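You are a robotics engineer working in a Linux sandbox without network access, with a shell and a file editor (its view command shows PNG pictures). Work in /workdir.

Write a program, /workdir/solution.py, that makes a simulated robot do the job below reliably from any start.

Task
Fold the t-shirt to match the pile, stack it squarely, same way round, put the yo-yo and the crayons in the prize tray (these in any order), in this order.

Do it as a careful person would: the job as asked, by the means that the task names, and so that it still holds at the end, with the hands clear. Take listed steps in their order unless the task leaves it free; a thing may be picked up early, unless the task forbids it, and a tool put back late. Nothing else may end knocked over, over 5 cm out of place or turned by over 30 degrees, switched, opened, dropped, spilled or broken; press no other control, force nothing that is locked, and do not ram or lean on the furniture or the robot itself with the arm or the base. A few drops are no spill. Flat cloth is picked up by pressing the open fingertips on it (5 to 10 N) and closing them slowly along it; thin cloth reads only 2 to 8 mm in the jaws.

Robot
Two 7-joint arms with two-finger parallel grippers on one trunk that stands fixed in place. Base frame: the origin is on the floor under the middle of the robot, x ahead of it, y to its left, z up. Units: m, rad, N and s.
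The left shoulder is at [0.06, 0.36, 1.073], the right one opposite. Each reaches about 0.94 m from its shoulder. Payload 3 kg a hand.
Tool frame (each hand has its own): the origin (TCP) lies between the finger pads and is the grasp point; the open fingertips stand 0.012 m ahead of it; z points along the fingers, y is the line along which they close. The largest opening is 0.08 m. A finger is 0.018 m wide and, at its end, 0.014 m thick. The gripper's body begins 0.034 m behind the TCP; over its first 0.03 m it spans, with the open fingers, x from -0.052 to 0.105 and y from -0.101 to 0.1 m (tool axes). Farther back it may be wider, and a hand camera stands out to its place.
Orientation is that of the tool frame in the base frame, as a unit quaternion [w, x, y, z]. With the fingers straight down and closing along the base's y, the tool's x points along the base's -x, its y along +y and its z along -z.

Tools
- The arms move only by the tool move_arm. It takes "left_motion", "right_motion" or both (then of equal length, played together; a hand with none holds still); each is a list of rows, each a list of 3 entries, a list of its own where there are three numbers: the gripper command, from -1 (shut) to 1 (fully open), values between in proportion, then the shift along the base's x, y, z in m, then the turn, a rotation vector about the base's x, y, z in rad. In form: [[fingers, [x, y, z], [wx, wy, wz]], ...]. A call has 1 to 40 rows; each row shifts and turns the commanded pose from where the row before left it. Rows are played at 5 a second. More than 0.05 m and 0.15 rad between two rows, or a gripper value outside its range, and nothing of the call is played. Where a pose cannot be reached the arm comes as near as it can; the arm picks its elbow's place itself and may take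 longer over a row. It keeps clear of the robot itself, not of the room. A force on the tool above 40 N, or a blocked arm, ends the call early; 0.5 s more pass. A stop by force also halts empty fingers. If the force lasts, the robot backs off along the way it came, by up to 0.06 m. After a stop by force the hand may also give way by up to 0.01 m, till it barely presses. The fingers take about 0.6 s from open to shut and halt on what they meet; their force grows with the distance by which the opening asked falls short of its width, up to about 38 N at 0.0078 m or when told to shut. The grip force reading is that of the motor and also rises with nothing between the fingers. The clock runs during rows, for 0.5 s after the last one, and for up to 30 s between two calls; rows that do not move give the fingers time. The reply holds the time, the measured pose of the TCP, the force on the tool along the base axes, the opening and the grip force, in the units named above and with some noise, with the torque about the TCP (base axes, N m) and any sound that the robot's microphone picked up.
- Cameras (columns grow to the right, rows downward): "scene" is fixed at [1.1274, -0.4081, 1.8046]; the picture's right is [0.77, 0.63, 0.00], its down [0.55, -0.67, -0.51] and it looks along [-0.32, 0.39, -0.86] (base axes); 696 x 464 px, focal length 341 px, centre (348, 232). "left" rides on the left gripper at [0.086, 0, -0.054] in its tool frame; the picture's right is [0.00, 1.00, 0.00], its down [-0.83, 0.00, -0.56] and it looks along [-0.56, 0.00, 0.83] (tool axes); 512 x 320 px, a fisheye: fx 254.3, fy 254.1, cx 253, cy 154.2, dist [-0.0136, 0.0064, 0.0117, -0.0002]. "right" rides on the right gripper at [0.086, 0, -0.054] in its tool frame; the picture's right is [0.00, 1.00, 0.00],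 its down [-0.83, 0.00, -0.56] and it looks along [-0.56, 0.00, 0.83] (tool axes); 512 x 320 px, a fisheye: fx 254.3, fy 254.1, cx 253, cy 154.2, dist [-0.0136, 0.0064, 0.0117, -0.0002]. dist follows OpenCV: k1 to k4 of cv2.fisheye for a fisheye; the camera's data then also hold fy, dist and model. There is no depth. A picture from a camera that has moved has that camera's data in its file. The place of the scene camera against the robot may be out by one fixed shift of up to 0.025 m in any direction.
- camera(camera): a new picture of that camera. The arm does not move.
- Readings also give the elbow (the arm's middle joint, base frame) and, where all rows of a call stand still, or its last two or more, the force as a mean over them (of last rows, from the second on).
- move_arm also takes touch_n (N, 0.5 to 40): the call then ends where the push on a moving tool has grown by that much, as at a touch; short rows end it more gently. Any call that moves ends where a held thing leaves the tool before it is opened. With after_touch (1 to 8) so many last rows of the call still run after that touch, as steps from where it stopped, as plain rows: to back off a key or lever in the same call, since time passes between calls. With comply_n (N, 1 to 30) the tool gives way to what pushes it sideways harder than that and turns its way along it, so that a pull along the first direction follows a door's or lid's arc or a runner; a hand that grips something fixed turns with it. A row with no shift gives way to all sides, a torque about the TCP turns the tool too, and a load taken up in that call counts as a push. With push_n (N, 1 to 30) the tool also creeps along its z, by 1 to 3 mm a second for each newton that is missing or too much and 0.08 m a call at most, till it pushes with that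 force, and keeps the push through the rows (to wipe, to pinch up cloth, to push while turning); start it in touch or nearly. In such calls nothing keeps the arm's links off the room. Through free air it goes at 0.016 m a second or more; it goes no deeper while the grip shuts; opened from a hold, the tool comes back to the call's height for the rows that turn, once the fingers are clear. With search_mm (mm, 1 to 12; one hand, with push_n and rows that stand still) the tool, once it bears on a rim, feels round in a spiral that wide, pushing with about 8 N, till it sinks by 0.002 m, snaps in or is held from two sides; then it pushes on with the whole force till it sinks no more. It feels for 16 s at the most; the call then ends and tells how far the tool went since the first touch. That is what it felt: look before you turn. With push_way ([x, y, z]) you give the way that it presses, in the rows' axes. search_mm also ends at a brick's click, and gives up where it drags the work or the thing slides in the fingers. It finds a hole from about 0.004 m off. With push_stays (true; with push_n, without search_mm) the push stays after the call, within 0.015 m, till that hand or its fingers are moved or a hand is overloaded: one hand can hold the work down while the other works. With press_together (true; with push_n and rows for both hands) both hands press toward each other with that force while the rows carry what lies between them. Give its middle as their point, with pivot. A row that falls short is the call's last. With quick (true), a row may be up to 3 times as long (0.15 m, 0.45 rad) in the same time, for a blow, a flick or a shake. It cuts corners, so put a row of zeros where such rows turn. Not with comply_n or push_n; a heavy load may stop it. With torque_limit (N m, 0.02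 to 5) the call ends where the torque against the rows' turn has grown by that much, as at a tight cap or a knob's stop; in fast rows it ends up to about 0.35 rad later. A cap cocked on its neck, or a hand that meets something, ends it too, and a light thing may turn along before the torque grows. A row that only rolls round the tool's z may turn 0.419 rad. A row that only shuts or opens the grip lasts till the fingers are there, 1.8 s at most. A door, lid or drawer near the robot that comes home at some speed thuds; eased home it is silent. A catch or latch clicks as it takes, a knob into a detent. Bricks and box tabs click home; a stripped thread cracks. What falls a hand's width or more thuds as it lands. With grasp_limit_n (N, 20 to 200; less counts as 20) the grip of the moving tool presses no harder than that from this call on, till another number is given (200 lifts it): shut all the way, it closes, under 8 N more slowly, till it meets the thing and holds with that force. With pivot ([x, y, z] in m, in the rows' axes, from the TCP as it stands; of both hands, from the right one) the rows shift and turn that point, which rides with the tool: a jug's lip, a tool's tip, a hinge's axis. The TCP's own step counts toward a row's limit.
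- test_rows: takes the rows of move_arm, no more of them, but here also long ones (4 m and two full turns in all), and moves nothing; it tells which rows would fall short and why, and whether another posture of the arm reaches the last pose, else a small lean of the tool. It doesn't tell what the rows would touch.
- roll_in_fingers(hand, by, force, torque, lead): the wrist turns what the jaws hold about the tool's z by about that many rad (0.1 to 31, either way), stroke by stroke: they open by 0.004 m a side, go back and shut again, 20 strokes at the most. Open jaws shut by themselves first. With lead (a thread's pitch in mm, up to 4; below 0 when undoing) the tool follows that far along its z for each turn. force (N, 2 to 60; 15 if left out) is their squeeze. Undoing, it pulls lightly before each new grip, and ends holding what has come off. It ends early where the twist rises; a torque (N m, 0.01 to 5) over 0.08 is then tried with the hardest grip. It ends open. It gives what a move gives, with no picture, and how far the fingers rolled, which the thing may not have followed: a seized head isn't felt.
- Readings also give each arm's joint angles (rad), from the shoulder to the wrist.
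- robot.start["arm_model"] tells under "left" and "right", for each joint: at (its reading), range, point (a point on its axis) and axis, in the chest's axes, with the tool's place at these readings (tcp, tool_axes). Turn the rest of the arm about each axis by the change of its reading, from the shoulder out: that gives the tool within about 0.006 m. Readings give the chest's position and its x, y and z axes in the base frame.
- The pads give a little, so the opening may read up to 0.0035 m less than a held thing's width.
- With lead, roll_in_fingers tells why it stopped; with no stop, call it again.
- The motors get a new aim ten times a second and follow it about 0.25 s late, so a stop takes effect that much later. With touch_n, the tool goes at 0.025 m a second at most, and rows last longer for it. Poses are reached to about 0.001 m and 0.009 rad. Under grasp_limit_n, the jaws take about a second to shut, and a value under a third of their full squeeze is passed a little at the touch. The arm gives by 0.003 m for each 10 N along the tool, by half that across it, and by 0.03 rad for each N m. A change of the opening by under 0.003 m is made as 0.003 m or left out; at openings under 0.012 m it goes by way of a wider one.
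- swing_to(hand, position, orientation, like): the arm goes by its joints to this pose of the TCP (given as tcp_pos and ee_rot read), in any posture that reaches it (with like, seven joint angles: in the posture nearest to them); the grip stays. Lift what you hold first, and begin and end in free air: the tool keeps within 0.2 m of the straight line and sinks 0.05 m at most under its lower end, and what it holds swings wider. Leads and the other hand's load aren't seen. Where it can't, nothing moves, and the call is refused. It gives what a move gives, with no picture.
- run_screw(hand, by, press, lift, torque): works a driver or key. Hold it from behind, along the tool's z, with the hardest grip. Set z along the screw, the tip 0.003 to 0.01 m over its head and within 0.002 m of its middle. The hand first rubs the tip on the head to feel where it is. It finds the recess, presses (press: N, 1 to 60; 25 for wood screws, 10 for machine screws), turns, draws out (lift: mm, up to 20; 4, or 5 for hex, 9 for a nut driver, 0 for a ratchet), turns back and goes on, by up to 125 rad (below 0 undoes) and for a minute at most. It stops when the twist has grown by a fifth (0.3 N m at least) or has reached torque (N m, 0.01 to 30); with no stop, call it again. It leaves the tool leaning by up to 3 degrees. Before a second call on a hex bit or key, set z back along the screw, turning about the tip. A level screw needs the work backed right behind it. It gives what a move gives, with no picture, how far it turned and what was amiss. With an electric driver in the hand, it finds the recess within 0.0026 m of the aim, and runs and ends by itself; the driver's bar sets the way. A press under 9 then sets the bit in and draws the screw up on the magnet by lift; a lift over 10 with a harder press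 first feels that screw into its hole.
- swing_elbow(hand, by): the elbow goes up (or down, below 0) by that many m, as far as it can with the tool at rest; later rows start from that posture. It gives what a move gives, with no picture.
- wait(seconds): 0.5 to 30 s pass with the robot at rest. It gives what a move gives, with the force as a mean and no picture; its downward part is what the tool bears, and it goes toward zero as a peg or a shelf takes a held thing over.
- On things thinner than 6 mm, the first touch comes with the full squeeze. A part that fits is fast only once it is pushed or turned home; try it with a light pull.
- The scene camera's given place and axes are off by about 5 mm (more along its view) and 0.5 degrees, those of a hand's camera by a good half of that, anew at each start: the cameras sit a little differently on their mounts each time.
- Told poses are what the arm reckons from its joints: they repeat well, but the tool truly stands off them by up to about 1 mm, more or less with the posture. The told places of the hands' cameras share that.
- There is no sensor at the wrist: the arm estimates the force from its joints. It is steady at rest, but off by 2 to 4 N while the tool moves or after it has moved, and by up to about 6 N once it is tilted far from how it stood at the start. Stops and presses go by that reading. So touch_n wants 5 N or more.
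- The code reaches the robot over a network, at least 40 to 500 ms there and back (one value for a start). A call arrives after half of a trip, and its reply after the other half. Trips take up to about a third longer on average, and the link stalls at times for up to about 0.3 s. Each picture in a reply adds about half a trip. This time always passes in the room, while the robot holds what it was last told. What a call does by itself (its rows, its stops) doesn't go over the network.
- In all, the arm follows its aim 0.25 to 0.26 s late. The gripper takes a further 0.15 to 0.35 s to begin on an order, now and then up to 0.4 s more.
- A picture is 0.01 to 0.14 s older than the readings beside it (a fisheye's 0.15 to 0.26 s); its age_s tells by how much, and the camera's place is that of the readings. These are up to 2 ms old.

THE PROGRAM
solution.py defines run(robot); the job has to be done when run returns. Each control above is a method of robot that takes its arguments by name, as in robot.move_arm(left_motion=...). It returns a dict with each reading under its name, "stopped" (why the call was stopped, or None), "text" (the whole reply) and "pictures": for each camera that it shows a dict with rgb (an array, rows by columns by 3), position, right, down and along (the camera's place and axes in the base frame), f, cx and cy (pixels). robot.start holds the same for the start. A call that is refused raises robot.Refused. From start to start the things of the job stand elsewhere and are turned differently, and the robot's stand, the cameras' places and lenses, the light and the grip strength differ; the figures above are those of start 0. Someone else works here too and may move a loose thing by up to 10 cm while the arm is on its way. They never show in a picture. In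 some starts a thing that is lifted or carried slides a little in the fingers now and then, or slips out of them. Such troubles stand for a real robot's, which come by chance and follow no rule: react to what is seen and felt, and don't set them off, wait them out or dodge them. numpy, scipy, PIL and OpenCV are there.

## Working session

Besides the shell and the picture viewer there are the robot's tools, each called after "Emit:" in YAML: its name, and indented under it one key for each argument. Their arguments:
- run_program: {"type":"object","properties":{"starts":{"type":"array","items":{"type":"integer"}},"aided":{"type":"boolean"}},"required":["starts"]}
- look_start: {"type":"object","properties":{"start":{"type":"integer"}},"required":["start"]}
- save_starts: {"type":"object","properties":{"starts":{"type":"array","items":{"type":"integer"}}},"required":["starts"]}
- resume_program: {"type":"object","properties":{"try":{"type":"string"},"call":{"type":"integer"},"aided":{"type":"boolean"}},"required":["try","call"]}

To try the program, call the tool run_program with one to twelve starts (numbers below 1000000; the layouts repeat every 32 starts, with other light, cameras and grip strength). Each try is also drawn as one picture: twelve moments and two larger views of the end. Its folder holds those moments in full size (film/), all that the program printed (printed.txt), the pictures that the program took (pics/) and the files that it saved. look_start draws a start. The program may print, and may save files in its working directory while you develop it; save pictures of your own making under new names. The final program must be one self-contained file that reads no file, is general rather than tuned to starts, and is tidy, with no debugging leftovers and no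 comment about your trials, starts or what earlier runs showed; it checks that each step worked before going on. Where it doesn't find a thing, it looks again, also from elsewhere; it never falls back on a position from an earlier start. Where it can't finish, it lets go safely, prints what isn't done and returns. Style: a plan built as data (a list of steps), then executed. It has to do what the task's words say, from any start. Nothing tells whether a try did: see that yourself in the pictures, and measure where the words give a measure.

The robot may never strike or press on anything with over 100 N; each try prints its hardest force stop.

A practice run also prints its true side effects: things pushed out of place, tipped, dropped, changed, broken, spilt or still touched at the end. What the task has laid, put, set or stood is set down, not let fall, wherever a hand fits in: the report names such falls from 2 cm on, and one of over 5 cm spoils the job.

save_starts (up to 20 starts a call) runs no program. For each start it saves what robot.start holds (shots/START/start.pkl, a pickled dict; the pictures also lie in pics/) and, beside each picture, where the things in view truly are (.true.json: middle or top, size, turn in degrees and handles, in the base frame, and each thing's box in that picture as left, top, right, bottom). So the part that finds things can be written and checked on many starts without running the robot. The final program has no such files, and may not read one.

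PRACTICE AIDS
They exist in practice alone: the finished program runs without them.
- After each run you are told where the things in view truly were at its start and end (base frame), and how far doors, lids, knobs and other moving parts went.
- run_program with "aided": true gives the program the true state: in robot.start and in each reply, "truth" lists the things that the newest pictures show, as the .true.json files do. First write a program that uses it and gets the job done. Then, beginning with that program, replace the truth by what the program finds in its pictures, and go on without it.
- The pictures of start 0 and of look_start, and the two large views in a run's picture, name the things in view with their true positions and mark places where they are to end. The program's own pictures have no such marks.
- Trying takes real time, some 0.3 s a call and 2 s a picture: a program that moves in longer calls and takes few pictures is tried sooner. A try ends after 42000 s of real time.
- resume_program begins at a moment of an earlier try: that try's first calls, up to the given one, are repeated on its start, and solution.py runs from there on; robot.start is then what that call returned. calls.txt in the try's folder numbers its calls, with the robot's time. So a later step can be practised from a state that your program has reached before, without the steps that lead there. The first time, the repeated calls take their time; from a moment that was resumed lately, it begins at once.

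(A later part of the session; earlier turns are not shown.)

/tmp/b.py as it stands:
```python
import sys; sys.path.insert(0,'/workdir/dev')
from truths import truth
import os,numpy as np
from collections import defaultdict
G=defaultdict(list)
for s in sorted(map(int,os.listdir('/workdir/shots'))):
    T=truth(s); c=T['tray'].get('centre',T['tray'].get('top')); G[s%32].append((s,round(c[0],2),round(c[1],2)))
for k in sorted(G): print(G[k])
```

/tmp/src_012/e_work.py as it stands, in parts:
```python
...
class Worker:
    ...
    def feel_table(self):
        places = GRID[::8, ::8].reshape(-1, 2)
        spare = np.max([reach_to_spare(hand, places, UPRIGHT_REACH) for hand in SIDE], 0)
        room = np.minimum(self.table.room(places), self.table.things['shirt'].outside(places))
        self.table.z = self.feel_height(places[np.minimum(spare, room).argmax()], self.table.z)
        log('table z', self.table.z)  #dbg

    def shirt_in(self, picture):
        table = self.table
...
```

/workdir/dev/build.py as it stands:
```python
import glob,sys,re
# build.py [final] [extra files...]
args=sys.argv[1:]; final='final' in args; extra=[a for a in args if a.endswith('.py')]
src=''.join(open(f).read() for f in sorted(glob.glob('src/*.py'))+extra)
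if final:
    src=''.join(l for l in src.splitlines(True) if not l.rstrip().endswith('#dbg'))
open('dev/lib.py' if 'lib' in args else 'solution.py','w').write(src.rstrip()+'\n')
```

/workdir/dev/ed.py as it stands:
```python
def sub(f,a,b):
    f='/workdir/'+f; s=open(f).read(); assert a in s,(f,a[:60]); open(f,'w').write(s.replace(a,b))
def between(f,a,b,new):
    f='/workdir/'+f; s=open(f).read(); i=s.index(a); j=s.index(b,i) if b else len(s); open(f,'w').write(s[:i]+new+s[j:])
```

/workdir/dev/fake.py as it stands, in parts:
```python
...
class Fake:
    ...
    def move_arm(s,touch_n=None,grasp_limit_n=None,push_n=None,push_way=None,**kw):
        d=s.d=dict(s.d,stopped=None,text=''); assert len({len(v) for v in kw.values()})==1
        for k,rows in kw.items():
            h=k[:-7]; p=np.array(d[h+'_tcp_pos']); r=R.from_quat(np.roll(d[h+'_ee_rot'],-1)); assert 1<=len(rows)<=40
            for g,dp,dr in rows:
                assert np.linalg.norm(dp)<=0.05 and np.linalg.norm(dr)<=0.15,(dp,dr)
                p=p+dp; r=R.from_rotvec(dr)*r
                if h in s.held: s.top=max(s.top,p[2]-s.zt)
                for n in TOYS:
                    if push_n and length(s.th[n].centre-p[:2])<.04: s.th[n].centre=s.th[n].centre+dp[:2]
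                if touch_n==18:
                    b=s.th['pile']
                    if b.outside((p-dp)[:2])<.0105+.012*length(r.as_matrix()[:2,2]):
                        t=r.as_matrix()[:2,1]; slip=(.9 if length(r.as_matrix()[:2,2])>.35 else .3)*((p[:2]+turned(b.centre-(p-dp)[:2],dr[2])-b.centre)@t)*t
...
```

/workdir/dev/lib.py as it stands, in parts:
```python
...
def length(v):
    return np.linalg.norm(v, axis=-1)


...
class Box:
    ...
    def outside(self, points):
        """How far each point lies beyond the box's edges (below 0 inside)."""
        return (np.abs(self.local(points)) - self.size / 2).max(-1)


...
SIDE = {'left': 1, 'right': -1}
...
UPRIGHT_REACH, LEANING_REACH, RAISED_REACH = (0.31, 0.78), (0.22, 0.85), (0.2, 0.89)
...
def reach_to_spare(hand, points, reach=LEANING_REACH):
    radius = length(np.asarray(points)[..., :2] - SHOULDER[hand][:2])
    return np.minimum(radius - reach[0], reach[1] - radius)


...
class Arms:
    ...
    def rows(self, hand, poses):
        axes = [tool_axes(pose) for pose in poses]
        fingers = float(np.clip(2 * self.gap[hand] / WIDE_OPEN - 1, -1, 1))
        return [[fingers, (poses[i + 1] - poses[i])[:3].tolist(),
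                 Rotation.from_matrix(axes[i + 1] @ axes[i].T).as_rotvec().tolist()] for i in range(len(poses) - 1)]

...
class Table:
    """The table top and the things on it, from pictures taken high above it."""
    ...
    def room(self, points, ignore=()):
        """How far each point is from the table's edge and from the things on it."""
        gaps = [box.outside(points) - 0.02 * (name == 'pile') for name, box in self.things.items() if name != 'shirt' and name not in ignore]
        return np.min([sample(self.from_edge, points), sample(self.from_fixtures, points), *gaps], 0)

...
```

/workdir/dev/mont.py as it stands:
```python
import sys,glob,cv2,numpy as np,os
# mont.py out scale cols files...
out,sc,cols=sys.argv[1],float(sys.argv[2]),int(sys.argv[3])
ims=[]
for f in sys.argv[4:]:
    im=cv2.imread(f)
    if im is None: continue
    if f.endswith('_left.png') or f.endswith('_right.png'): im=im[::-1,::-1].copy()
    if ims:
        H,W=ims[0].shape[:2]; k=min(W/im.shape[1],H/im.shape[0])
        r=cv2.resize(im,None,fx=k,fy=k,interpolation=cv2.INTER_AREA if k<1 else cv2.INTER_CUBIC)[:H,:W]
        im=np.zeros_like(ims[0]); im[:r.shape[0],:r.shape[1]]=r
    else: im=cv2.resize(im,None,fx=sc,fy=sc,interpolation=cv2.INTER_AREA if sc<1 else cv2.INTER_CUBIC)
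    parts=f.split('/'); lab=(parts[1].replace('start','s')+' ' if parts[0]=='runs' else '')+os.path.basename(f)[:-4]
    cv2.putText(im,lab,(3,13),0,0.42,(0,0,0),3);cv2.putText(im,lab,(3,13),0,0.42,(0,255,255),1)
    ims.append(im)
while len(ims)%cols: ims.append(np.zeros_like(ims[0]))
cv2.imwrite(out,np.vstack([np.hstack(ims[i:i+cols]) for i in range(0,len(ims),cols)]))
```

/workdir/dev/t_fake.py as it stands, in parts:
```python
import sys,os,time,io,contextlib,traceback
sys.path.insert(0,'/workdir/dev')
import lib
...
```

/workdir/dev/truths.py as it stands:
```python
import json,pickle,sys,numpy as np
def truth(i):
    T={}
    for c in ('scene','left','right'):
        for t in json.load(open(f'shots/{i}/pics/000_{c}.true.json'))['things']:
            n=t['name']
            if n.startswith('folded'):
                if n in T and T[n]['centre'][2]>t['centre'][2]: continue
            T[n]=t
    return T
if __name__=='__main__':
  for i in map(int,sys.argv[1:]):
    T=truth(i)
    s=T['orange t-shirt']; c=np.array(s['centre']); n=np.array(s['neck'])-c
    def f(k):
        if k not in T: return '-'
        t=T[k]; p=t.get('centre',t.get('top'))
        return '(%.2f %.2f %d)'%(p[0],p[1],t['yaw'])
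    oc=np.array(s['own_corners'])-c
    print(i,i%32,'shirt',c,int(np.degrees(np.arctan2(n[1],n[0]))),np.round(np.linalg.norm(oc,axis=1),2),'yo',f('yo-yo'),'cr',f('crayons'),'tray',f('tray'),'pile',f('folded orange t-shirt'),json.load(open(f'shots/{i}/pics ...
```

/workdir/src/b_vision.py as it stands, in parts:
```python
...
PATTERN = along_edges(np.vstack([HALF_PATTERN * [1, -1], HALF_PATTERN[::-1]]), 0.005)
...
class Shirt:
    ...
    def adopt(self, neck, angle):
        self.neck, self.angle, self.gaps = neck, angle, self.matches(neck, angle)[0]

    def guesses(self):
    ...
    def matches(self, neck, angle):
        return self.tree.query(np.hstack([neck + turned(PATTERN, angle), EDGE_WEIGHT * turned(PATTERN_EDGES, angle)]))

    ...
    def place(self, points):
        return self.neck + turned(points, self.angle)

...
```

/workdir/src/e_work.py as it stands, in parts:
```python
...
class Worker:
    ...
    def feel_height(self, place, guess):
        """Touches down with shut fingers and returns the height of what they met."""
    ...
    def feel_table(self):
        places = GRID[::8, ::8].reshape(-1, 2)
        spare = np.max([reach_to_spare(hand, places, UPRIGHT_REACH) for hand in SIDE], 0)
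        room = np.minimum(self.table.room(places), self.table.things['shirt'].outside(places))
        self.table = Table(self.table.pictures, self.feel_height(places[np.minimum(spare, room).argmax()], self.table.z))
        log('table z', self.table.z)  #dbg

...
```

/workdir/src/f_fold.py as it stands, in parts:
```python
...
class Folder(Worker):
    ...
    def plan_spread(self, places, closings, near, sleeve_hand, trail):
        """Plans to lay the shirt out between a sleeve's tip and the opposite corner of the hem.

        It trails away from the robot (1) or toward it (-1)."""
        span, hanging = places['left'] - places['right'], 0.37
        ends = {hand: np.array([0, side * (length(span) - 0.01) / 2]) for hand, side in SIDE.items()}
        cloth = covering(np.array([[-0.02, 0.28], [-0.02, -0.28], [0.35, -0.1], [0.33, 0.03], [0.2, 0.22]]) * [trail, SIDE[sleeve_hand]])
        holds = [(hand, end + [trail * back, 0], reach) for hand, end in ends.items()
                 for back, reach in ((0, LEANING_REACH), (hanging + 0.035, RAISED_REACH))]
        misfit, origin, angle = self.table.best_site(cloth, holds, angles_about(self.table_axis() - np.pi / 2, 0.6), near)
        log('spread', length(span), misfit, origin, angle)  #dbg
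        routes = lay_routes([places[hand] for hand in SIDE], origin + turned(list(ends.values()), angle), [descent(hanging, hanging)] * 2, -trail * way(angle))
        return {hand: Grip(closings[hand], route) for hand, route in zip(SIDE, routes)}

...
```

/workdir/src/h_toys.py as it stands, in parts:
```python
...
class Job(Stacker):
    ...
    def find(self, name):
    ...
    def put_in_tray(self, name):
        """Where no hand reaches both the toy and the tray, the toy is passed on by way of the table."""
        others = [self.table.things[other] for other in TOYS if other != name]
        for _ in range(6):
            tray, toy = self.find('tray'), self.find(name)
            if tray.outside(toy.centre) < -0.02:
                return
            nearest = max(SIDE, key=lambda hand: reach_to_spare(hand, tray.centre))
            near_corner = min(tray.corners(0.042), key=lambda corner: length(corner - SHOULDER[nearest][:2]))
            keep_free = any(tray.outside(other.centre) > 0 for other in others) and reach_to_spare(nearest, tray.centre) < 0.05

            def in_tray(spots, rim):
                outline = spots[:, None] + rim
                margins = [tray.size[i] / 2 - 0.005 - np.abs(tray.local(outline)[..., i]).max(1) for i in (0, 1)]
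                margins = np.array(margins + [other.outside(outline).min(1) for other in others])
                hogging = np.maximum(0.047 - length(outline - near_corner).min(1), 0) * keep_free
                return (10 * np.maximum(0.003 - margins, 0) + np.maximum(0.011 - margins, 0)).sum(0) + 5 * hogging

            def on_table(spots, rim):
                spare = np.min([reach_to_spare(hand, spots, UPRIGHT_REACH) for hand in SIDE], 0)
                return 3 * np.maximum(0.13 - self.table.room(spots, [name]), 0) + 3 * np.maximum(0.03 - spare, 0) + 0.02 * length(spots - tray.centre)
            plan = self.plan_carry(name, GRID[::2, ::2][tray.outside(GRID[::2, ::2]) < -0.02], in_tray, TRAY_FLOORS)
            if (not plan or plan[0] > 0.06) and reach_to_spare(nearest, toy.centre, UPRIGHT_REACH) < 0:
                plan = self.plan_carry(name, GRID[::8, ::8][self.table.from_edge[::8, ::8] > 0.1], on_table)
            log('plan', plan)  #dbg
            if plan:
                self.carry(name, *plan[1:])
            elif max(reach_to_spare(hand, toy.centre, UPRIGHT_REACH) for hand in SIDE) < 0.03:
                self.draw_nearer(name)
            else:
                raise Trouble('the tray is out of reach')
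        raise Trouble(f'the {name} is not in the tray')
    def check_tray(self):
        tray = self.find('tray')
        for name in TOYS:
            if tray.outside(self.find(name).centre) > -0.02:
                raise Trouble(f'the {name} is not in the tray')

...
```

View /workdir/tmp/m.png

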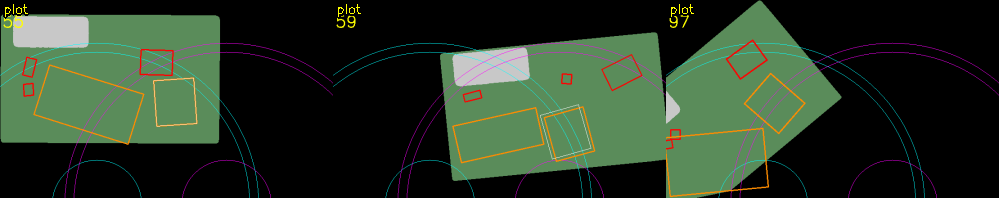

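```bash
cd /workdir; python3 /tmp/b.py | sed 's/[(),]//g' | head -32 | paste - - ; for s in 59 55; do echo; grep  'STEP\|^plan\|^carry\|flat?\|^DO\|^draw\|^spread\|found tray' tmp/f_start$s/log.txt | cut -c1-160 | sed 's/np.float64//g; s/array//g' | if [ $s = 59 ]; then grep -A3 -m1 'STEP put the cr'; else grep -A14 -m1 'STEP lay'; fi; done
```

```text
[0 0.96 -0.32 32 0.66 -0.33 64 0.72 -0.48 96 0.96 -0.32]	[1 0.66 -0.73 33 0.74 -0.18 65 0.66 -0.73 97 0.87 0.45]
[2 0.67 -0.75 34 0.82 -0.72 66 0.82 -0.72 98 0.82 -0.72]	[3 0.87 -0.55 35 0.87 -0.55 67 0.87 -0.55 99 0.87 -0.55]
[4 0.65 -0.29 36 0.65 -0.29 68 0.65 -0.29 100 0.65 -0.29]	[5 0.92 0.59 37 0.92 -0.54 69 0.28 1.13 101 0.92 0.59 133 0.92 -0.54 165 0.92 0.59]
[6 0.93 -0.45 38 0.78 -0.38 70 0.77 -0.48 102 0.78 -0.38]	[7 0.73 -0.15 39 0.73 -0.35 71 0.73 -0.15 103 0.73 -0.15]
[8 0.75 -0.49 40 0.8 -0.73 72 0.76 -0.79 104 0.89 -0.43]	[9 0.71 -0.4 41 0.79 -0.7 73 0.79 -0.7 105 0.71 -0.4]
[10 0.71 -0.39 42 0.8 -0.19 74 0.71 -0.39 106 0.71 -0.39]	[11 0.93 -0.41 43 0.93 -0.41 75 0.9 -0.56 107 0.9 -0.56]
[12 0.68 -0.56 44 0.83 -0.52 76 0.79 -0.47 108 0.83 -0.52]	[13 0.88 -0.41 45 0.88 -0.41 77 0.83 -0.35 109 0.88 -0.41]
[14 0.89 -0.48 46 0.77 -0.12 78 0.89 -0.48]	[15 0.82 -0.4 47 0.73 -0.6 79 0.73 -0.6]
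[16 0.7 -0.68 48 0.7 -0.68 80 0.82 -0.22]	[17 0.72 -0.43 49 0.76 -0.59 81 0.72 -0.43]
[18 0.87 -0.32 50 0.84 -0.47 82 0.87 -0.32]	[19 0.76 -0.48 51 0.76 -0.48 83 0.76 -0.48]
[20 0.77 -0.48 52 0.92 -0.33 84 0.92 -0.33]	[21 0.89 -0.49 53 0.85 -0.34 85 0.85 -0.34]
[22 0.71 -0.56 54 0.71 -0.56 86 0.66 -0.61]	[23 0.65 -0.07 55 0.85 0.03 87 0.8 -0.42]
[24 0.76 -0.46 56 0.76 -0.46 88 0.91 -0.55]	[25 0.81 -0.49 57 0.8 -0.34 89 0.8 -0.34]
[26 0.68 -0.55 58 0.72 -0.71 90 0.68 -0.55]	[27 0.88 -0.6 59 0.8 -0.71 91 0.79 -0.71]
[28 0.68 -0.32 60 0.68 -0.32 92 0.68 -0.32]	[29 0.76 -0.38 61 0.76 -0.38 93 0.76 -0.38]
[30 0.68 -0.47 62 0.68 -0.47 94 0.68 -0.47]	[31 0.92 -0.51 63 0.82 -0.52 95 0.92 -0.51]

STEP put the crayons in the tray
   found tray Box(centre=([ 0.798, -0.708]), size=([0.179, 0.127]), angle=(2.045196197310208))
plan None
STEP put the crayons in the tray

STEP lay the shirt flat
   flat? False -0.335768389636658 0.0 0.0 [(0.0), (1.0)]
draw_out left [0.531 0.606] 0.004173671125028051 [0.565 0.135] 4.70738902859612
spread 0.4941590852517584 0.013067827607388251 [0.76  0.375] -0.15499995178856948
   flat? True -0.04302743931269626 0.0 1.0 [(0.5609756097560976), (1.0)]
plan_lay ('right', 'left') 0.04791836338220798 [0.52  0.075] -1.7257962785834664 [-0.988  0.154]
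DO plan_flat
spread 0.49792906122340364 0.012213813803138348 [0.76  0.375] -0.15499995178856948
DO plan_diagonal
   flat? True -0.0612053095726921 0.0 1.0 [(0.36585365853658536), (1.0)]
plan_lay ('right', 'left') 0.04758507133975182 [0.52  0.075] -1.7257962785834664 [-0.988  0.154]
DO plan_flat
spread 0.5041032182260591 0.01259632196117795 [0.76 0.36] -0.3049999517885695
DO plan_diagonal
   flat? True -0.08220253306538228 0.0 1.0 [(0.07317073170731707), (1.0)]
```

```bash
cd /workdir; cat > tmp/e.py <<'E'
import sys; sys.path.insert(0,'/workdir/dev')
from ed import *
sub('src/f_fold.py','''(hanging + 0.035, RAISED_REACH))]
''','''(hanging + 0.035, RAISED_REACH))]
        holds.append((sleeve_hand, [trail * 0.27, 0], UPRIGHT_REACH))
''')
sub('src/f_fold.py','''It trails away from the robot (1) or toward it (-1)."""''','''It trails away from the robot (1) or toward it (-1). The hand at the sleeve has to reach the trailing shoulder afterwards."""''')
sub('src/e_work.py','''        self.table = Table(self.table.pictures, self.feel_height(places[np.minimum(spare, room).argmax()], self.table.z))
''','''        z = self.feel_height(places[np.minimum(spare, room).argmax()], self.table.z)
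        rough, self.table = self.table, Table(self.table.pictures, z)
        self.table.things = {**rough.things, **self.table.things}
''')
sub('src/h_toys.py','''            if (not plan or plan[0] > 0.06) and reach_to_spare(nearest, toy.centre, UPRIGHT_REACH) < 0:
''','''            hard_to_take = reach_to_spare(nearest, toy.centre, UPRIGHT_REACH) < 0.08 or self.table.room(toy.centre, [name]) < 0.08
            if hard_to_take and (not plan or plan[0] > 0.08):
''')
sub('src/h_toys.py','''                spare = np.min([reach_to_spare(hand, spots, UPRIGHT_REACH) for hand in SIDE], 0)
                return 3 * np.maximum(0.13 - self.table.room(spots, [name]), 0) + 3 * np.maximum(0.03 - spare, 0) + 0.02 * length(spots - tray.centre)
''','''                spare = np.minimum(self.table.room(spots, [name]), reach_to_spare(nearest, spots, UPRIGHT_REACH))
                return 3 * np.maximum(0.13 - spare, 0) + 0.02 * length(spots - tray.centre)
''')
sub('src/h_toys.py','if tray.outside(toy.centre) < -0.02:','if tray.outside(toy.centre) < -0.012:')
sub('src/h_toys.py','if tray.outside(self.find(name).centre) > -0.02:','if tray.outside(self.find(name).centre) > -0.01:')
E
python3 tmp/e.py; python3 dev/build.py lib; OMP_NUM_THREADS=1 python3 dev/t_fake.py 0 55 59 91 95 72 60 33 46 23 11 6 52 88| cut -c1-250
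```

```text
0 19s sim444 diag flat side strip one turned cl17 cr29 yl17 yr37 toys1 off[0.009 0.005] All done.
55 38s sim615 yl17 one diag flat flat one!edge flat!yo-yo+edge flat flat flat!pile+edge flat flat flat!pile+edge flat flat flat!pile+edge flat flat toys0 off[-0.024  0.359] Trouble: the shirt does not lie flat|Trouble: the shirt does not lie flat|Tro
59 22s sim399 yr17 diag flat side strip one turned cl17 cr21 yr21 toys2 off[0.007 0.004] All done.
91 22s sim399 yr17 diag flat side strip one turned cl17 cr21 yr21 toys2 off[0.008 0.004] All done.
95 27s sim425 cl17 yr17 diag flat side strip one turned cl17 cr21 yr21 toys2 off[0.009 0.005] All done.
72 24s sim424 cr17 yr17 diag flat side strip one!edge turned cr17 cr21 yr21 toys2 off[0.008 0.004] All done.
60 26s sim410 yl17 diag flat side strip one turned cl17 cr21 yl17 yr21 toys2 off[0.008 0.005] All done.
33 22s sim352 cl17 yl17 one diag flat side strip turned cl21 yl21 toys2 off[0.007 0.004] All done.
46 22s sim354 yl17 one diag flat side strip turned cl21 yl17 yr21 toys2 off[0.008 0.006] All done.
23 19s sim315 yl17 one diag flat side strip turned cl21 yl21 toys2 off[0.008 0.004] All done.
11 30s sim429 yr17 diag flat side strip turned cl17 cr21 yr17 yr29 toys2 off[0.008 0.003] All done.
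6 23s sim427 cl17 yl17 diag flat side strip turned cl17 cr21 yl17 yr21 toys2 off[0.007 0.004] All done.
52 23s sim415 cl17 yl17 diag flat side strip turned cl17 cr21 yl17 yr21 toys2 off[0.008 0.004] All done.
88 26s sim407 cl17 yr17 cr17 diag flat side strip turned cr21 yr21 toys2 off[0.007 0.004] All done.
```

```bash
cd /workdir; DBG=1 STOP=1 OMP_NUM_THREADS=1 python3 dev/t_fake.py 55 >/dev/null; grep  'STEP\|^plan\|^carry\|flat?\|^DO\|^draw\|^spread\|path cost' tmp/f_start55/log.txt | cut -c1-160 | sed 's/np.float64//g; s/array//g' | grep -A14 -m1 'STEP lay'; grep -m1 -A400 'DO plan_flat' tmp/f_start55/log.txt | sed '/path cost/q' | sed 's/np.float64//g' | awk '/^      /{print $NF,$0}' | sort -n | awk '!s[$2]++' | cut -c1-160; python3 dev/mont.py tmp/m.png 1 4 $(ls tmp/f_start55/o*.png | sed -n '5,8p')
```

```text
STEP lay the shirt flat
   flat? False -0.335768389636658 0.0 0.0 [(0.0), (1.0)]
draw_out left [0.531 0.606] 0.004173671125028051 [0.565 0.135] 4.70738902859612
   path cost [((0.26), 0.26)]
spread 0.4941590852517584 0.23004184355469276 [0.745 0.315] 0.1450000482114305
   path cost [((1.75), 0.14, 1.61)]
   flat? True -0.004279787874560292 0.0 1.0 [(0.5609756097560976), (1.0)]
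plan_lay ('right', 'left') 0.04675677323390787 [0.52  0.075] -1.7257962785834664 [-0.988  0.154]
DO plan_flat
   path cost [((0.28), 0.09, 0.19)]
   flat? True 0.1434782204694709 1.0 0.5581395348837209 [(1.0), (0.0)]
plan_lay ('right', 'left') 0.04658043997295489 [0.52  0.075] -1.7257962785834664 [-0.988  0.154]
DO plan_flat
   path cost [((0.17), 0.03, 0.14)]
   flat? True 0.1523787272500512 1.0 0.627906976744186 [(1.0), (0.0)]
0.09250319965335829       right 0.84 0 0.93 0.0 [(-0.0), (-0.0)] 0.09250319965335829
0.1855832545238102       left -2.3 0 1.86 0.0 [(-0.0), (-0.0)] 0.1855832545238102
```

View /workdir/tmp/m.png

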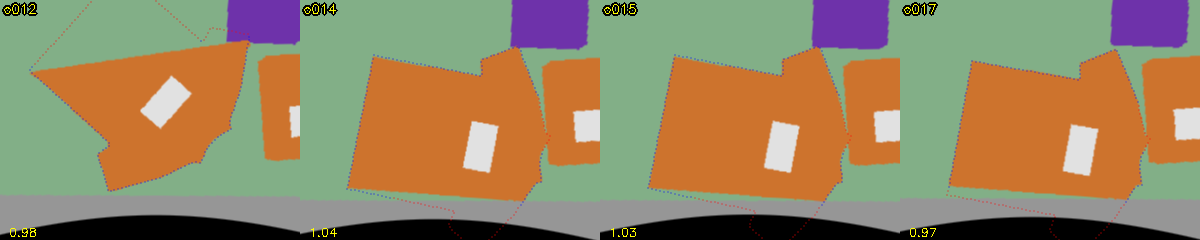

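```bash
cd /workdir; cat > tmp/e.py <<'E'
import sys; sys.path.insert(0,'/workdir/dev')
from ed import *
sub('src/b_vision.py','''        self.neck, self.angle, self.gaps = neck, angle, self.matches(neck, angle)[0]
''','''        self.neck, self.angle = neck, angle
        from_hidden_edge = cKDTree(self.outline[~self.true_edge]).query(self.place(PATTERN))[0]
        self.gaps = np.minimum(self.matches(neck, angle)[0], from_hidden_edge)
''')
sub('dev/fake.py',"            for g,dp,dr in rows:\n","            for g,dp,dr in rows[:6] if touch_n==5 and len(kw)==2 else rows:\n")
E
python3 tmp/e.py; python3 dev/build.py lib; OMP_NUM_THREADS=1 python3 dev/t_fake.py 55 16 44 53 | cut -c1-250; python3 dev/build.py; cp -r src old/src_026
```

```text
55 22s sim402 yl17 one diag flat side strip turned cl17 cr21 yl17 yl21 toys2 off[0.009 0.004] All done.
16 25s sim402 cr17 yr17 diag flat!leaf side strip one!edge turned cr21 yr21 toys2 off[0.008 0.004] All done.
44 27s sim418 cl17 yr17 diag flat side strip one turned cl17 cr21 yr21 toys2 off[0.008 0.004] All done.
53 23s sim409 cl17 yl17 diag flat side strip turned cl17 cr21 yl17 yr29 toys2 off[0.008 0.004] All done.
```

Emit:
run_program:
  starts: [200,201,202,203,204,205,206,207,208,209,210,211]

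```text
start 200: the program ran to its end; ended at 646 s after 295 calls; force stops 0; side effects: none; picture: runs/026_start200/film.png
truly, at the start (base frame, m): orange t-shirt middle [0.491, 0.104, 0.771], its own corners (two of the hem, then the upper outer ends) [[0.526, 0.055, 0.75], [0.474, 0.07, 0.746], [0.521, 0.121, 0.746], [0.349, 0.069, 0.752]], the middle of its top edge [0.444, 0.134, 0.746], 20% lying open; yo-yo middle [0.706, 0.04, 0.761], turned 98.0 degrees; tray top [0.746, -0.486, 0.749], turned -65.0 degrees; crayons middle [0.662, 0.15, 0.755], turned -95.0 degrees
truly, at the end (base frame, m): orange t-shirt middle [0.478, -0.606, 0.798], its own corners (two of the hem, then the upper outer ends) [[0.581, -0.503, 0.795], [0.612, -0.651, 0.798], [0.522, -0.629, 0.791], [0.503, -0.567, 0.792]], the middle of its top edge [0.568, -0.56, 0.792], 29% lying open; yo-yo middle [0.72, -0.437, 0.765], turned 176.0 degrees; tray top [0.747, -0.485, 0.749], turned -65.0 degrees; crayons middle [0.758, -0.493, 0.759], turned -100.0 degrees
Trouble: something is in the way of the yo-yo
Trouble: something is in the way of the yo-yo
All done.

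start 201: the program ran to its end; ended at 773 s after 274 calls; force stops 0; side effects: none; picture: runs/026_start201/film.png
truly, at the start (base frame, m): orange t-shirt middle [0.544, 0.111, 0.77], its own corners (two of the hem, then the upper outer ends) [[0.55, 0.051, 0.75], [0.512, 0.09, 0.746], [0.578, 0.111, 0.745], [0.403, 0.151, 0.751]], the middle of its top edge [0.518, 0.16, 0.746], 20% lying open; yo-yo middle [0.692, 0.023, 0.76], turned 102.0 degrees; tray top [0.799, -0.555, 0.748], turned -67.0 degrees; crayons middle [0.775, 0.174, 0.754], turned 21.0 degrees; folded orange t-shirt middle [0.514, -0.492, 0.775], turned -80.0 degrees; folded orange t-shirt middle [0.516, -0.494, 0.754], turned -83.0 degrees
truly, at the end (base frame, m): orange t-shirt middle [0.496, -0.482, 0.8], its own corners (two of the hem, then the upper outer ends) [[0.601, -0.388, 0.793], [0.64, -0.483, 0.803], [0.509, -0.48, 0.79], [0.543, -0.444, 0.799]], the middle of its top edge [0.614, -0.486, 0.812], 27% lying open; yo-yo middle [0.708, -0.29, 0.76], turned 119.0 degrees; tray top [0.799, -0.552, 0.748], turned -67.0 degrees; crayons middle [0.802, -0.554, 0.758], turned -29.0 degrees
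Trouble: something is in the way of the yo-yo
Trouble: something is in the way of the yo-yo
Trouble: a move ended early (stopped in row 7 (right hand): the held thing left the tool; the commanded pose is now the measured one)
Trouble: something is in the way of the yo-yo
Trouble: something is in the way of the yo-yo
Trouble: something is in the way of the yo-yo
Trouble: the yo-yo is not in the tray
Trouble: something is in the way of the yo-yo
Trouble: the yo-yo is not in the tray
Not done: put the yo-yo in the tray; put the yo-yo in the tray; see that both toys lie in the tray

start 202: the program ran to its end; ended at 354 s after 137 calls; force stops 0; side effects: none; picture: runs/026_start202/film.png
truly, at the start (base frame, m): orange t-shirt middle [0.705, 0.323, 0.76], its own corners (two of the hem, then the upper outer ends) [[0.724, 0.267, 0.739], [0.679, 0.296, 0.735], [0.739, 0.331, 0.734], [0.559, 0.331, 0.74]], the middle of its top edge [0.669, 0.366, 0.735], 21% lying open; yo-yo middle [0.947, 0.205, 0.749], turned -78.0 degrees; tray top [0.957, -0.441, 0.737], turned -101.0 degrees; crayons middle [0.937, 0.343, 0.743], turned -109.0 degrees; folded orange t-shirt middle [0.72, -0.421, 0.764], turned -88.0 degrees; folded orange t-shirt middle [0.718, -0.429, 0.743], turned -91.0 degrees
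truly, at the end (base frame, m): orange t-shirt middle [0.845, 0.007, 0.746], its own corners (two of the hem, then the upper outer ends) [[0.85, -0.293, 0.735], [0.754, -0.081, 0.735], [0.905, 0.235, 0.756], [0.756, 0.034, 0.734]], the middle of its top edge [0.852, 0.178, 0.738], 38% lying open; yo-yo middle [0.89, 0.46, 0.749], turned -82.0 degrees; tray top [0.957, -0.441, 0.737], turned -101.0 degrees; crayons middle [0.937, 0.343, 0.743], turned -109.0 degrees
Trouble: the shirt has lost its shape
Trouble: the cloth is out of reach
Trouble: the cloth is out of reach
Trouble: the cloth is out of reach
Trouble: the cloth is out of reach
Not done: lay the shirt flat; fold its sides under; see that they are even; slide the pile to where both hands reach it; fold the shirt in half onto the pile; see that it lies neatly; put the crayons in the tray; put the yo-yo in the tray; see that both toys lie in the tray

start 203: the program ran to its end; ended at 591 s after 216 calls; force stops 0; side effects: none; picture: runs/026_start203/film.png
truly, at the start (base frame, m): orange t-shirt middle [0.526, 0.204, 0.764], its own corners (two of the hem, then the upper outer ends) [[0.545, 0.148, 0.743], [0.5, 0.177, 0.739], [0.56, 0.212, 0.739], [0.38, 0.212, 0.745]], the middle of its top edge [0.49, 0.246, 0.739], 20% lying open; yo-yo middle [0.724, 0.125, 0.754], turned -153.0 degrees; tray top [0.927, -0.41, 0.742], turned -90.0 degrees; crayons middle [0.707, 0.384, 0.748], turned -72.0 degrees; folded orange t-shirt middle [0.58, -0.447, 0.769], turned -92.0 degrees; folded orange t-shirt middle [0.578, -0.462, 0.748], turned -94.0 degrees
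truly, at the end (base frame, m): orange t-shirt middle [0.544, -0.444, 0.792], its own corners (two of the hem, then the upper outer ends) [[0.661, -0.372, 0.788], [0.671, -0.467, 0.791], [0.565, -0.442, 0.785], [0.582, -0.424, 0.787]], the middle of its top edge [0.66, -0.446, 0.786], 27% lying open; yo-yo middle [0.915, -0.381, 0.758], turned -67.0 degrees; tray top [0.927, -0.41, 0.742], turned -90.0 degrees; crayons middle [0.921, -0.445, 0.752], turned -1.0 degrees
Trouble: the yo-yo is not between the fingers
All done.

start 204: the program ran to its end; ended at 545 s after 195 calls; force stops 0; side effects: none; picture: runs/026_start204/film.png
truly, at the start (base frame, m): orange t-shirt middle [0.607, 0.15, 0.766], its own corners (two of the hem, then the upper outer ends) [[0.63, 0.095, 0.746], [0.583, 0.121, 0.742], [0.64, 0.159, 0.741], [0.461, 0.148, 0.747]], the middle of its top edge [0.569, 0.19, 0.742], 20% lying open; yo-yo middle [0.795, 0.015, 0.756], turned 123.0 degrees; tray top [0.832, -0.519, 0.744], turned -132.0 degrees; crayons middle [0.805, 0.224, 0.75], turned -90.0 degrees
truly, at the end (base frame, m): orange t-shirt middle [0.491, -0.515, 0.795], its own corners (two of the hem, then the upper outer ends) [[0.61, -0.491, 0.794], [0.59, -0.58, 0.796], [0.523, -0.507, 0.794], [0.551, -0.471, 0.797]], the middle of its top edge [0.603, -0.538, 0.789], 26% lying open; yo-yo middle [0.867, -0.479, 0.76], turned 62.0 degrees; tray top [0.832, -0.519, 0.744], turned -132.0 degrees; crayons middle [0.816, -0.534, 0.754], turned -129.0 degrees
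All done.

start 205: the program ran to its end; ended at 664 s after 272 calls; force stops 0; side effects: none; picture: runs/026_start205/film.png
truly, at the start (base frame, m): orange t-shirt middle [0.509, 0.267, 0.767], its own corners (two of the hem, then the upper outer ends) [[0.54, 0.216, 0.746], [0.49, 0.235, 0.742], [0.541, 0.281, 0.742], [0.365, 0.245, 0.748]], the middle of its top edge [0.465, 0.301, 0.742], 20% lying open; yo-yo middle [0.722, 0.235, 0.756], turned 54.0 degrees; tray top [0.83, -0.353, 0.744], turned -81.0 degrees; crayons middle [0.69, 0.403, 0.75], turned -96.0 degrees; pizza box leaflet middle [0.902, 0.204, 0.873], turned -94.0 degrees
truly, at the end (base frame, m): orange t-shirt middle [0.447, -0.4, 0.795], its own corners (two of the hem, then the upper outer ends) [[0.586, -0.351, 0.801], [0.561, -0.459, 0.798], [0.46, -0.419, 0.791], [0.507, -0.403, 0.795]], the middle of its top edge [0.555, -0.434, 0.79], 28% lying open; yo-yo middle [0.644, -0.175, 0.756], turned 3.0 degrees; tray top [0.831, -0.353, 0.744], turned -81.0 degrees; crayons middle [0.837, -0.355, 0.754], turned -92.0 degrees
Trouble: something is in the way of the yo-yo
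Trouble: something is in the way of the yo-yo
Trouble: something is in the way of the yo-yo
Trouble: something is in the way of the yo-yo
Trouble: something is in the way of the yo-yo
Trouble: something is in the way of the yo-yo
Trouble: the yo-yo is not in the tray
Trouble: something is in the way of the yo-yo
Trouble: the yo-yo is not in the tray
Not done: put the yo-yo in the tray; put the yo-yo in the tray; see that both toys lie in the tray

start 206: the program ran to its end; ended at 495 s after 189 calls; force stops 0; side effects: none; picture: runs/026_start206/film.png
truly, at the start (base frame, m): orange t-shirt middle [0.583, 0.275, 0.774], its own corners (two of the hem, then the upper outer ends) [[0.608, 0.22, 0.753], [0.561, 0.245, 0.749], [0.616, 0.286, 0.749], [0.437, 0.267, 0.755]], the middle of its top edge [0.543, 0.313, 0.749], 21% lying open; yo-yo middle [0.728, 0.149, 0.764], turned 26.0 degrees; tray top [0.886, -0.478, 0.752], turned -121.0 degrees; crayons middle [0.802, 0.37, 0.758], turned 58.0 degrees; folded orange t-shirt middle [0.521, -0.388, 0.779], turned -85.0 degrees; folded orange t-shirt middle [0.524, -0.39, 0.758], turned -88.0 degrees; pizza box leaflet middle [0.978, 0.21, 0.88], turned -95.0 degrees
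truly, at the end (base frame, m): orange t-shirt middle [0.499, -0.382, 0.803], its own corners (two of the hem, then the upper outer ends) [[0.622, -0.323, 0.797], [0.617, -0.415, 0.793], [0.532, -0.415, 0.801], [0.555, -0.361, 0.8]], the middle of its top edge [0.61, -0.381, 0.803], 27% lying open; yo-yo middle [0.864, -0.505, 0.768], turned -48.0 degrees; tray top [0.886, -0.478, 0.752], turned -121.0 degrees; crayons middle [0.9, -0.444, 0.762], turned 148.0 degrees
All done.

start 207: the program ran to its end; ended at 495 s after 181 calls; force stops 0; side effects: none; picture: runs/026_start207/film.png
truly, at the start (base frame, m): orange t-shirt middle [0.525, 0.264, 0.769], its own corners (two of the hem, then the upper outer ends) [[0.552, 0.211, 0.748], [0.504, 0.234, 0.744], [0.557, 0.277, 0.744], [0.38, 0.251, 0.749]], the middle of its top edge [0.483, 0.301, 0.744], 21% lying open; yo-yo middle [0.72, 0.279, 0.758], turned 35.0 degrees; tray top [0.773, -0.448, 0.746], turned -66.0 degrees; crayons middle [0.712, 0.402, 0.752], turned 150.0 degrees; folded orange t-shirt middle [0.507, -0.369, 0.774], turned -77.0 degrees; folded orange t-shirt middle [0.509, -0.371, 0.753], turned -79.0 degrees
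truly, at the end (base frame, m): orange t-shirt middle [0.493, -0.376, 0.799], its own corners (two of the hem, then the upper outer ends) [[0.561, -0.338, 0.787], [0.591, -0.366, 0.801], [0.529, -0.361, 0.801], [0.517, -0.354, 0.805]], the middle of its top edge [0.604, -0.353, 0.786], 26% lying open; yo-yo middle [0.762, -0.394, 0.762], turned 100.0 degrees; tray top [0.775, -0.446, 0.746], turned -66.0 degrees; crayons middle [0.78, -0.459, 0.756], turned 149.0 degrees
Trouble: a move ended early (stopped in row 7 (right hand): the held thing left the tool; the commanded pose is now the measured one)
All done.

start 208: the program ran to its end; ended at 53 s after 31 calls; force stops 0; side effects: none; picture: runs/026_start208/film.png
truly, at the start (base frame, m): orange t-shirt middle [0.71, 0.516, 0.76], its own corners (two of the hem, then the upper outer ends) [[0.682, 0.569, 0.739], [0.731, 0.547, 0.735], [0.677, 0.504, 0.735], [0.855, 0.529, 0.741]], the middle of its top edge [0.751, 0.479, 0.735], 20% lying open; yo-yo middle [0.497, 0.579, 0.75], turned -26.0 degrees; tray top [0.416, 1.115, 0.738], turned 118.0 degrees; crayons middle [0.593, 0.345, 0.744], turned 87.0 degrees; pizza box leaflet middle [0.309, 0.501, 0.866], turned 94.0 degrees
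truly, at the end (base frame, m): orange t-shirt middle [0.71, 0.516, 0.76], its own corners (two of the hem, then the upper outer ends) [[0.682, 0.569, 0.739], [0.731, 0.547, 0.735], [0.677, 0.504, 0.735], [0.855, 0.529, 0.741]], the middle of its top edge [0.751, 0.479, 0.735], 20% lying open; yo-yo middle [0.497, 0.579, 0.75], turned -26.0 degrees; tray top [0.416, 1.115, 0.738], turned 118.0 degrees; crayons middle [0.593, 0.345, 0.744], turned 87.0 degrees
Trouble: not found: pile
Trouble: not found: pile
Not done: find the things on the table; feel the height of the table; measure the pile; move the toys out of the way; lay the shirt flat; fold its sides under; see that they are even; slide the pile to where both hands reach it; fold the shirt in half onto the pile; see that it lies neatly; put the crayons in the tray; put the yo-yo in the tray; see that both toys lie in the tray

start 209: the program ran to its end; ended at 599 s after 268 calls; force stops 0; side effects: none; picture: runs/026_start209/film.png
truly, at the start (base frame, m): orange t-shirt middle [0.559, 0.106, 0.77], its own corners (two of the hem, then the upper outer ends) [[0.573, 0.048, 0.749], [0.531, 0.081, 0.745], [0.593, 0.11, 0.745], [0.414, 0.127, 0.75]], the middle of its top edge [0.527, 0.151, 0.745], 20% lying open; yo-yo middle [0.753, -0.009, 0.759], turned -6.0 degrees; tray top [0.763, -0.587, 0.747], turned -93.0 degrees; crayons middle [0.764, 0.084, 0.753], turned 76.0 degrees; folded orange t-shirt middle [0.492, -0.642, 0.775], turned -95.0 degrees; folded orange t-shirt middle [0.489, -0.651, 0.754], turned -98.0 degrees; prize tray middle [0.763, -0.587, 0.758], turned -93.0 degrees; pizza box leaflet middle [0.932, 0.025, 0.876], turned -94.0 degrees
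truly, at the end (base frame, m): orange t-shirt middle [0.471, -0.647, 0.8], its own corners (two of the hem, then the upper outer ends) [[0.615, -0.624, 0.794], [0.549, -0.691, 0.8], [0.511, -0.669, 0.801], [0.53, -0.612, 0.799]], the middle of its top edge [0.586, -0.672, 0.789], 26% lying open; yo-yo middle [0.77, -0.539, 0.763], turned 76.0 degrees; tray top [0.763, -0.587, 0.747], turned -93.0 degrees; crayons middle [0.761, -0.604, 0.757], turned -52.0 degrees
Trouble: the crayons is not between the fingers
Trouble: something is in the way of the yo-yo
Trouble: something is in the way of the yo-yo
Trouble: something is in the way of the yo-yo
All done.

start 210: the program ran to its end; ended at 525 s after 207 calls; force stops 0; side effects: none; picture: runs/026_start210/film.png
truly, at the start (base frame, m): orange t-shirt middle [0.472, 0.361, 0.768], its own corners (two of the hem, then the upper outer ends) [[0.501, 0.309, 0.747], [0.451, 0.33, 0.743], [0.504, 0.375, 0.742], [0.327, 0.344, 0.748]], the middle of its top edge [0.429, 0.397, 0.743], 20% lying open; yo-yo middle [0.694, 0.346, 0.757], turned 141.0 degrees; tray top [0.872, -0.316, 0.745], turned -88.0 degrees; crayons middle [0.605, 0.509, 0.751], turned -98.0 degrees
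truly, at the end (base frame, m): orange t-shirt middle [0.531, -0.385, 0.796], its own corners (two of the hem, then the upper outer ends) [[0.646, -0.343, 0.791], [0.65, -0.422, 0.79], [0.56, -0.399, 0.797], [0.582, -0.366, 0.792]], the middle of its top edge [0.641, -0.391, 0.784], 28% lying open; yo-yo middle [0.867, -0.345, 0.761], turned 138.0 degrees; tray top [0.872, -0.316, 0.745], turned -88.0 degrees; crayons middle [0.872, -0.281, 0.755], turned 168.0 degrees
Trouble: a move ended early (stopped in row 5 (right hand): the held thing left the tool; the commanded pose is now the measured one)
Trouble: a move ended early (stopped in row 17 (left hand): the held thing left the tool; the commanded pose is now the measured one)
Trouble: a move ended early (stopped in row 19 (right hand): the held thing left the tool; the commanded pose is now the measured one)
All done.

start 211: the program ran to its end; ended at 546 s after 263 calls; force stops 0; side effects: none; picture: runs/026_start211/film.png
truly, at the start (base frame, m): orange t-shirt middle [0.467, 0.15, 0.77], its own corners (two of the hem, then the upper outer ends) [[0.486, 0.093, 0.749], [0.441, 0.123, 0.745], [0.501, 0.157, 0.745], [0.321, 0.159, 0.751]], the middle of its top edge [0.431, 0.193, 0.745], 20% lying open; yo-yo middle [0.658, 0.1, 0.76], turned -107.0 degrees; tray top [0.76, -0.482, 0.748], turned -118.0 degrees; crayons middle [0.692, 0.218, 0.754], turned -69.0 degrees; pizza box leaflet middle [0.854, 0.171, 0.876], turned -88.0 degrees
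truly, at the end (base frame, m): orange t-shirt middle [0.459, -0.524, 0.802], its own corners (two of the hem, then the upper outer ends) [[0.548, -0.477, 0.791], [0.538, -0.49, 0.797], [0.496, -0.505, 0.803], [0.511, -0.483, 0.819]], the middle of its top edge [0.581, -0.5, 0.797], 27% lying open; yo-yo middle [0.761, -0.437, 0.764], turned -39.0 degrees; tray top [0.763, -0.478, 0.748], turned -119.0 degrees; crayons middle [0.764, -0.487, 0.758], turned 24.0 degrees
Trouble: something is in the way of the yo-yo
All done.
```

```bash
cd /workdir; cat dev/res.py dev/shirts.py; python3 dev/res.py 026 1 2>&1 | cut -c1-220
```

```text
import subprocess,re,sys,glob
# res.py batch scale [starts]: strip and result pictures, with the waist pinch's readings
b,sc=sys.argv[1:3]; fs=[]
for s in sys.argv[3:] or sorted((d.split('start')[1] for d in glob.glob('runs/%s_start*'%b)),key=int):
    d='runs/%s_start%s'%(b,s); last=None; n=[]; out=[]
    for l in open(d+'/log.txt'):
        m=re.search(r' p(\d{3})_',l)
        if m: last=m.group(1)
        if l.startswith(('   strip','final')):
            n.append(last)
            if len(n)<3: out.append(re.sub(r'np.float64|[(),]','',l[l.index('widths') if 'strip' in l else 0:]).strip())
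        if len(n)==1 and re.search(' (pinch|lift_and_l) ',l): out.append('/'.join(re.findall(r' w([\d.]+)',l) if 'lift' in l else re.findall(r'([-\d.]+)\] w',l)))
    print(s,*out)
    if n: fs+=[d+'/o%s.png'%k for k in (n+n)[:2]]
subprocess.run(['python3','dev/mont.py','tmp/m.png',sc,'6']+fs)
import subprocess,sys,glob,cv2
# shirts.py batch scale cols start...: every shirt picture of those runs
b,sc,cols=sys.argv[1:4]; fs=[]
for s in sys.argv[4:]:
    fs+=[f for f in sorted(glob.glob('runs/%s_start%s/o*.png'%(b,s))) if cv2.imread(f).shape[1]==300]
subprocess.run(['python3','dev/mont.py','tmp/m.png',sc,cols]+fs)
200 widths [0.198 0.195 0.198 0.206 0.216] print [ 0.257 -0.002] 0.095 0.107 7.3 5.1 8.7/10.8 9.5/10.5 5.7/4.9 5.7/4.9 final [0.23  0.208] [-0.126 -0.114] [0.107 0.108] size [0.233 0.222] out/edge/mid/turn [ 0.005  0.011
201 widths [0.201 0.195 0.189 0.197 0.212] print [ 0.263 -0.001] 0.091 0.104 9.6/7.1 8.9/6.5 6.5/5.7 6.5/5.7 final [0.229 0.207] [-0.124 -0.101] [0.129 0.111] size [0.25  0.207] out/edge/mid/turn [0.004 0.014 0.011 0.049
202 widths [0.198 0.182 0.172 0.171 0.151] print [ 0.262 -0.   ] 0.0 0.102 2.8 3.5 2.3 2.3 2.9 3.1 3.5 3.5 2.8 2.6 4.3/3.5 4.3/3.5
203 widths [0.2 0.2 0.201 0.199 0.206] print [ 0.266 -0.007] 0.096 0.104 10.5/12.5 11.3/12.4 5.9/5.7 5.9/5.7 final [0.228 0.207] [-0.12 -0.1 ] [0.119 0.109] size [0.238 0.209] out/edge/mid/turn [0.005 0.006 0.008 0.021] 
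204 widths [0.196 0.188 0.188 0.191 0.196] print [0.261 0.001] 0.091 0.098 4.9 4.6 10.2/9.2 9.2/8.6 5.3/6.0 5.4/6.0 final [0.232 0.208] [-0.127 -0.099] [0.113 0.105] size [0.243 0.202] out/edge/mid/turn [ 0.002  0.011  0
205 widths [0.21 0.208 0.205 0.208 0.218] print [ 0.262 -0.001] 0.102 0.111 6.3/10.1 8.2/9.2 5.4/6.2 5.7/6.5 final [0.234 0.208] [-0.125 -0.112] [0.116 0.109] size [0.243 0.22 ] out/edge/mid/turn [0.009 0.008 0.006 0.026
206 widths [0.212 0.205 0.203 0.2 0.203] print [0.263 0.001] 0.095 0.107 9.3/8.5 8.1/9.9 5.7/5.7 6.0/5.7 final [0.231 0.208] [-0.121 -0.102] [0.114 0.111] size [0.238 0.212] out/edge/mid/turn [0.004 0.007 0.003 0.03 ] wi
207 widths [0.191 0.193 0.194 0.198 0.208] print [ 0.261 -0.002] 0.093 0.104 6.8/7.6 6.8/6.9 6.5/5.6 6.6/5.6 final [0.233 0.211] [-0.125 -0.108] [0.115 0.101] size [0.242 0.206] out/edge/mid/turn [ 0.005  0.009  0.002 -0
208
209 widths [0.195 0.194 0.196 0.198 0.204] print [ 0.264 -0.   ] 0.094 0.101 2.8 5.4 7.1/10.8 6.8/9.7 5.9/5.2 5.9/5.2 final [0.23  0.207] [-0.132 -0.114] [0.112 0.096] size [0.245 0.209] out/edge/mid/turn [0.008 0.017 0.
210 widths [0.205 0.198 0.195 0.2 0.214] print [0.262 0.011] 0.09 0.107 10.3/4.6 9.3/4.8 5.6/6.6 5.7/6.8 final [0.232 0.217] [-0.127 -0.103] [0.11  0.113] size [0.238 0.217] out/edge/mid/turn [0.005 0.011 0.003 0.007] wi
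211 widths [0.194 0.19 0.185 0.187 0.191] print [ 0.261 -0.012] 0.089 0.098 7.0/8.5 6.1/6.4 6.1/5.1 6.1/5.1 6.1/4.8 final [0.23  0.207] [-0.124 -0.106] [0.116 0.105] size [0.238 0.212] out/edge/mid/turn [0.005 0.009 0.02
```

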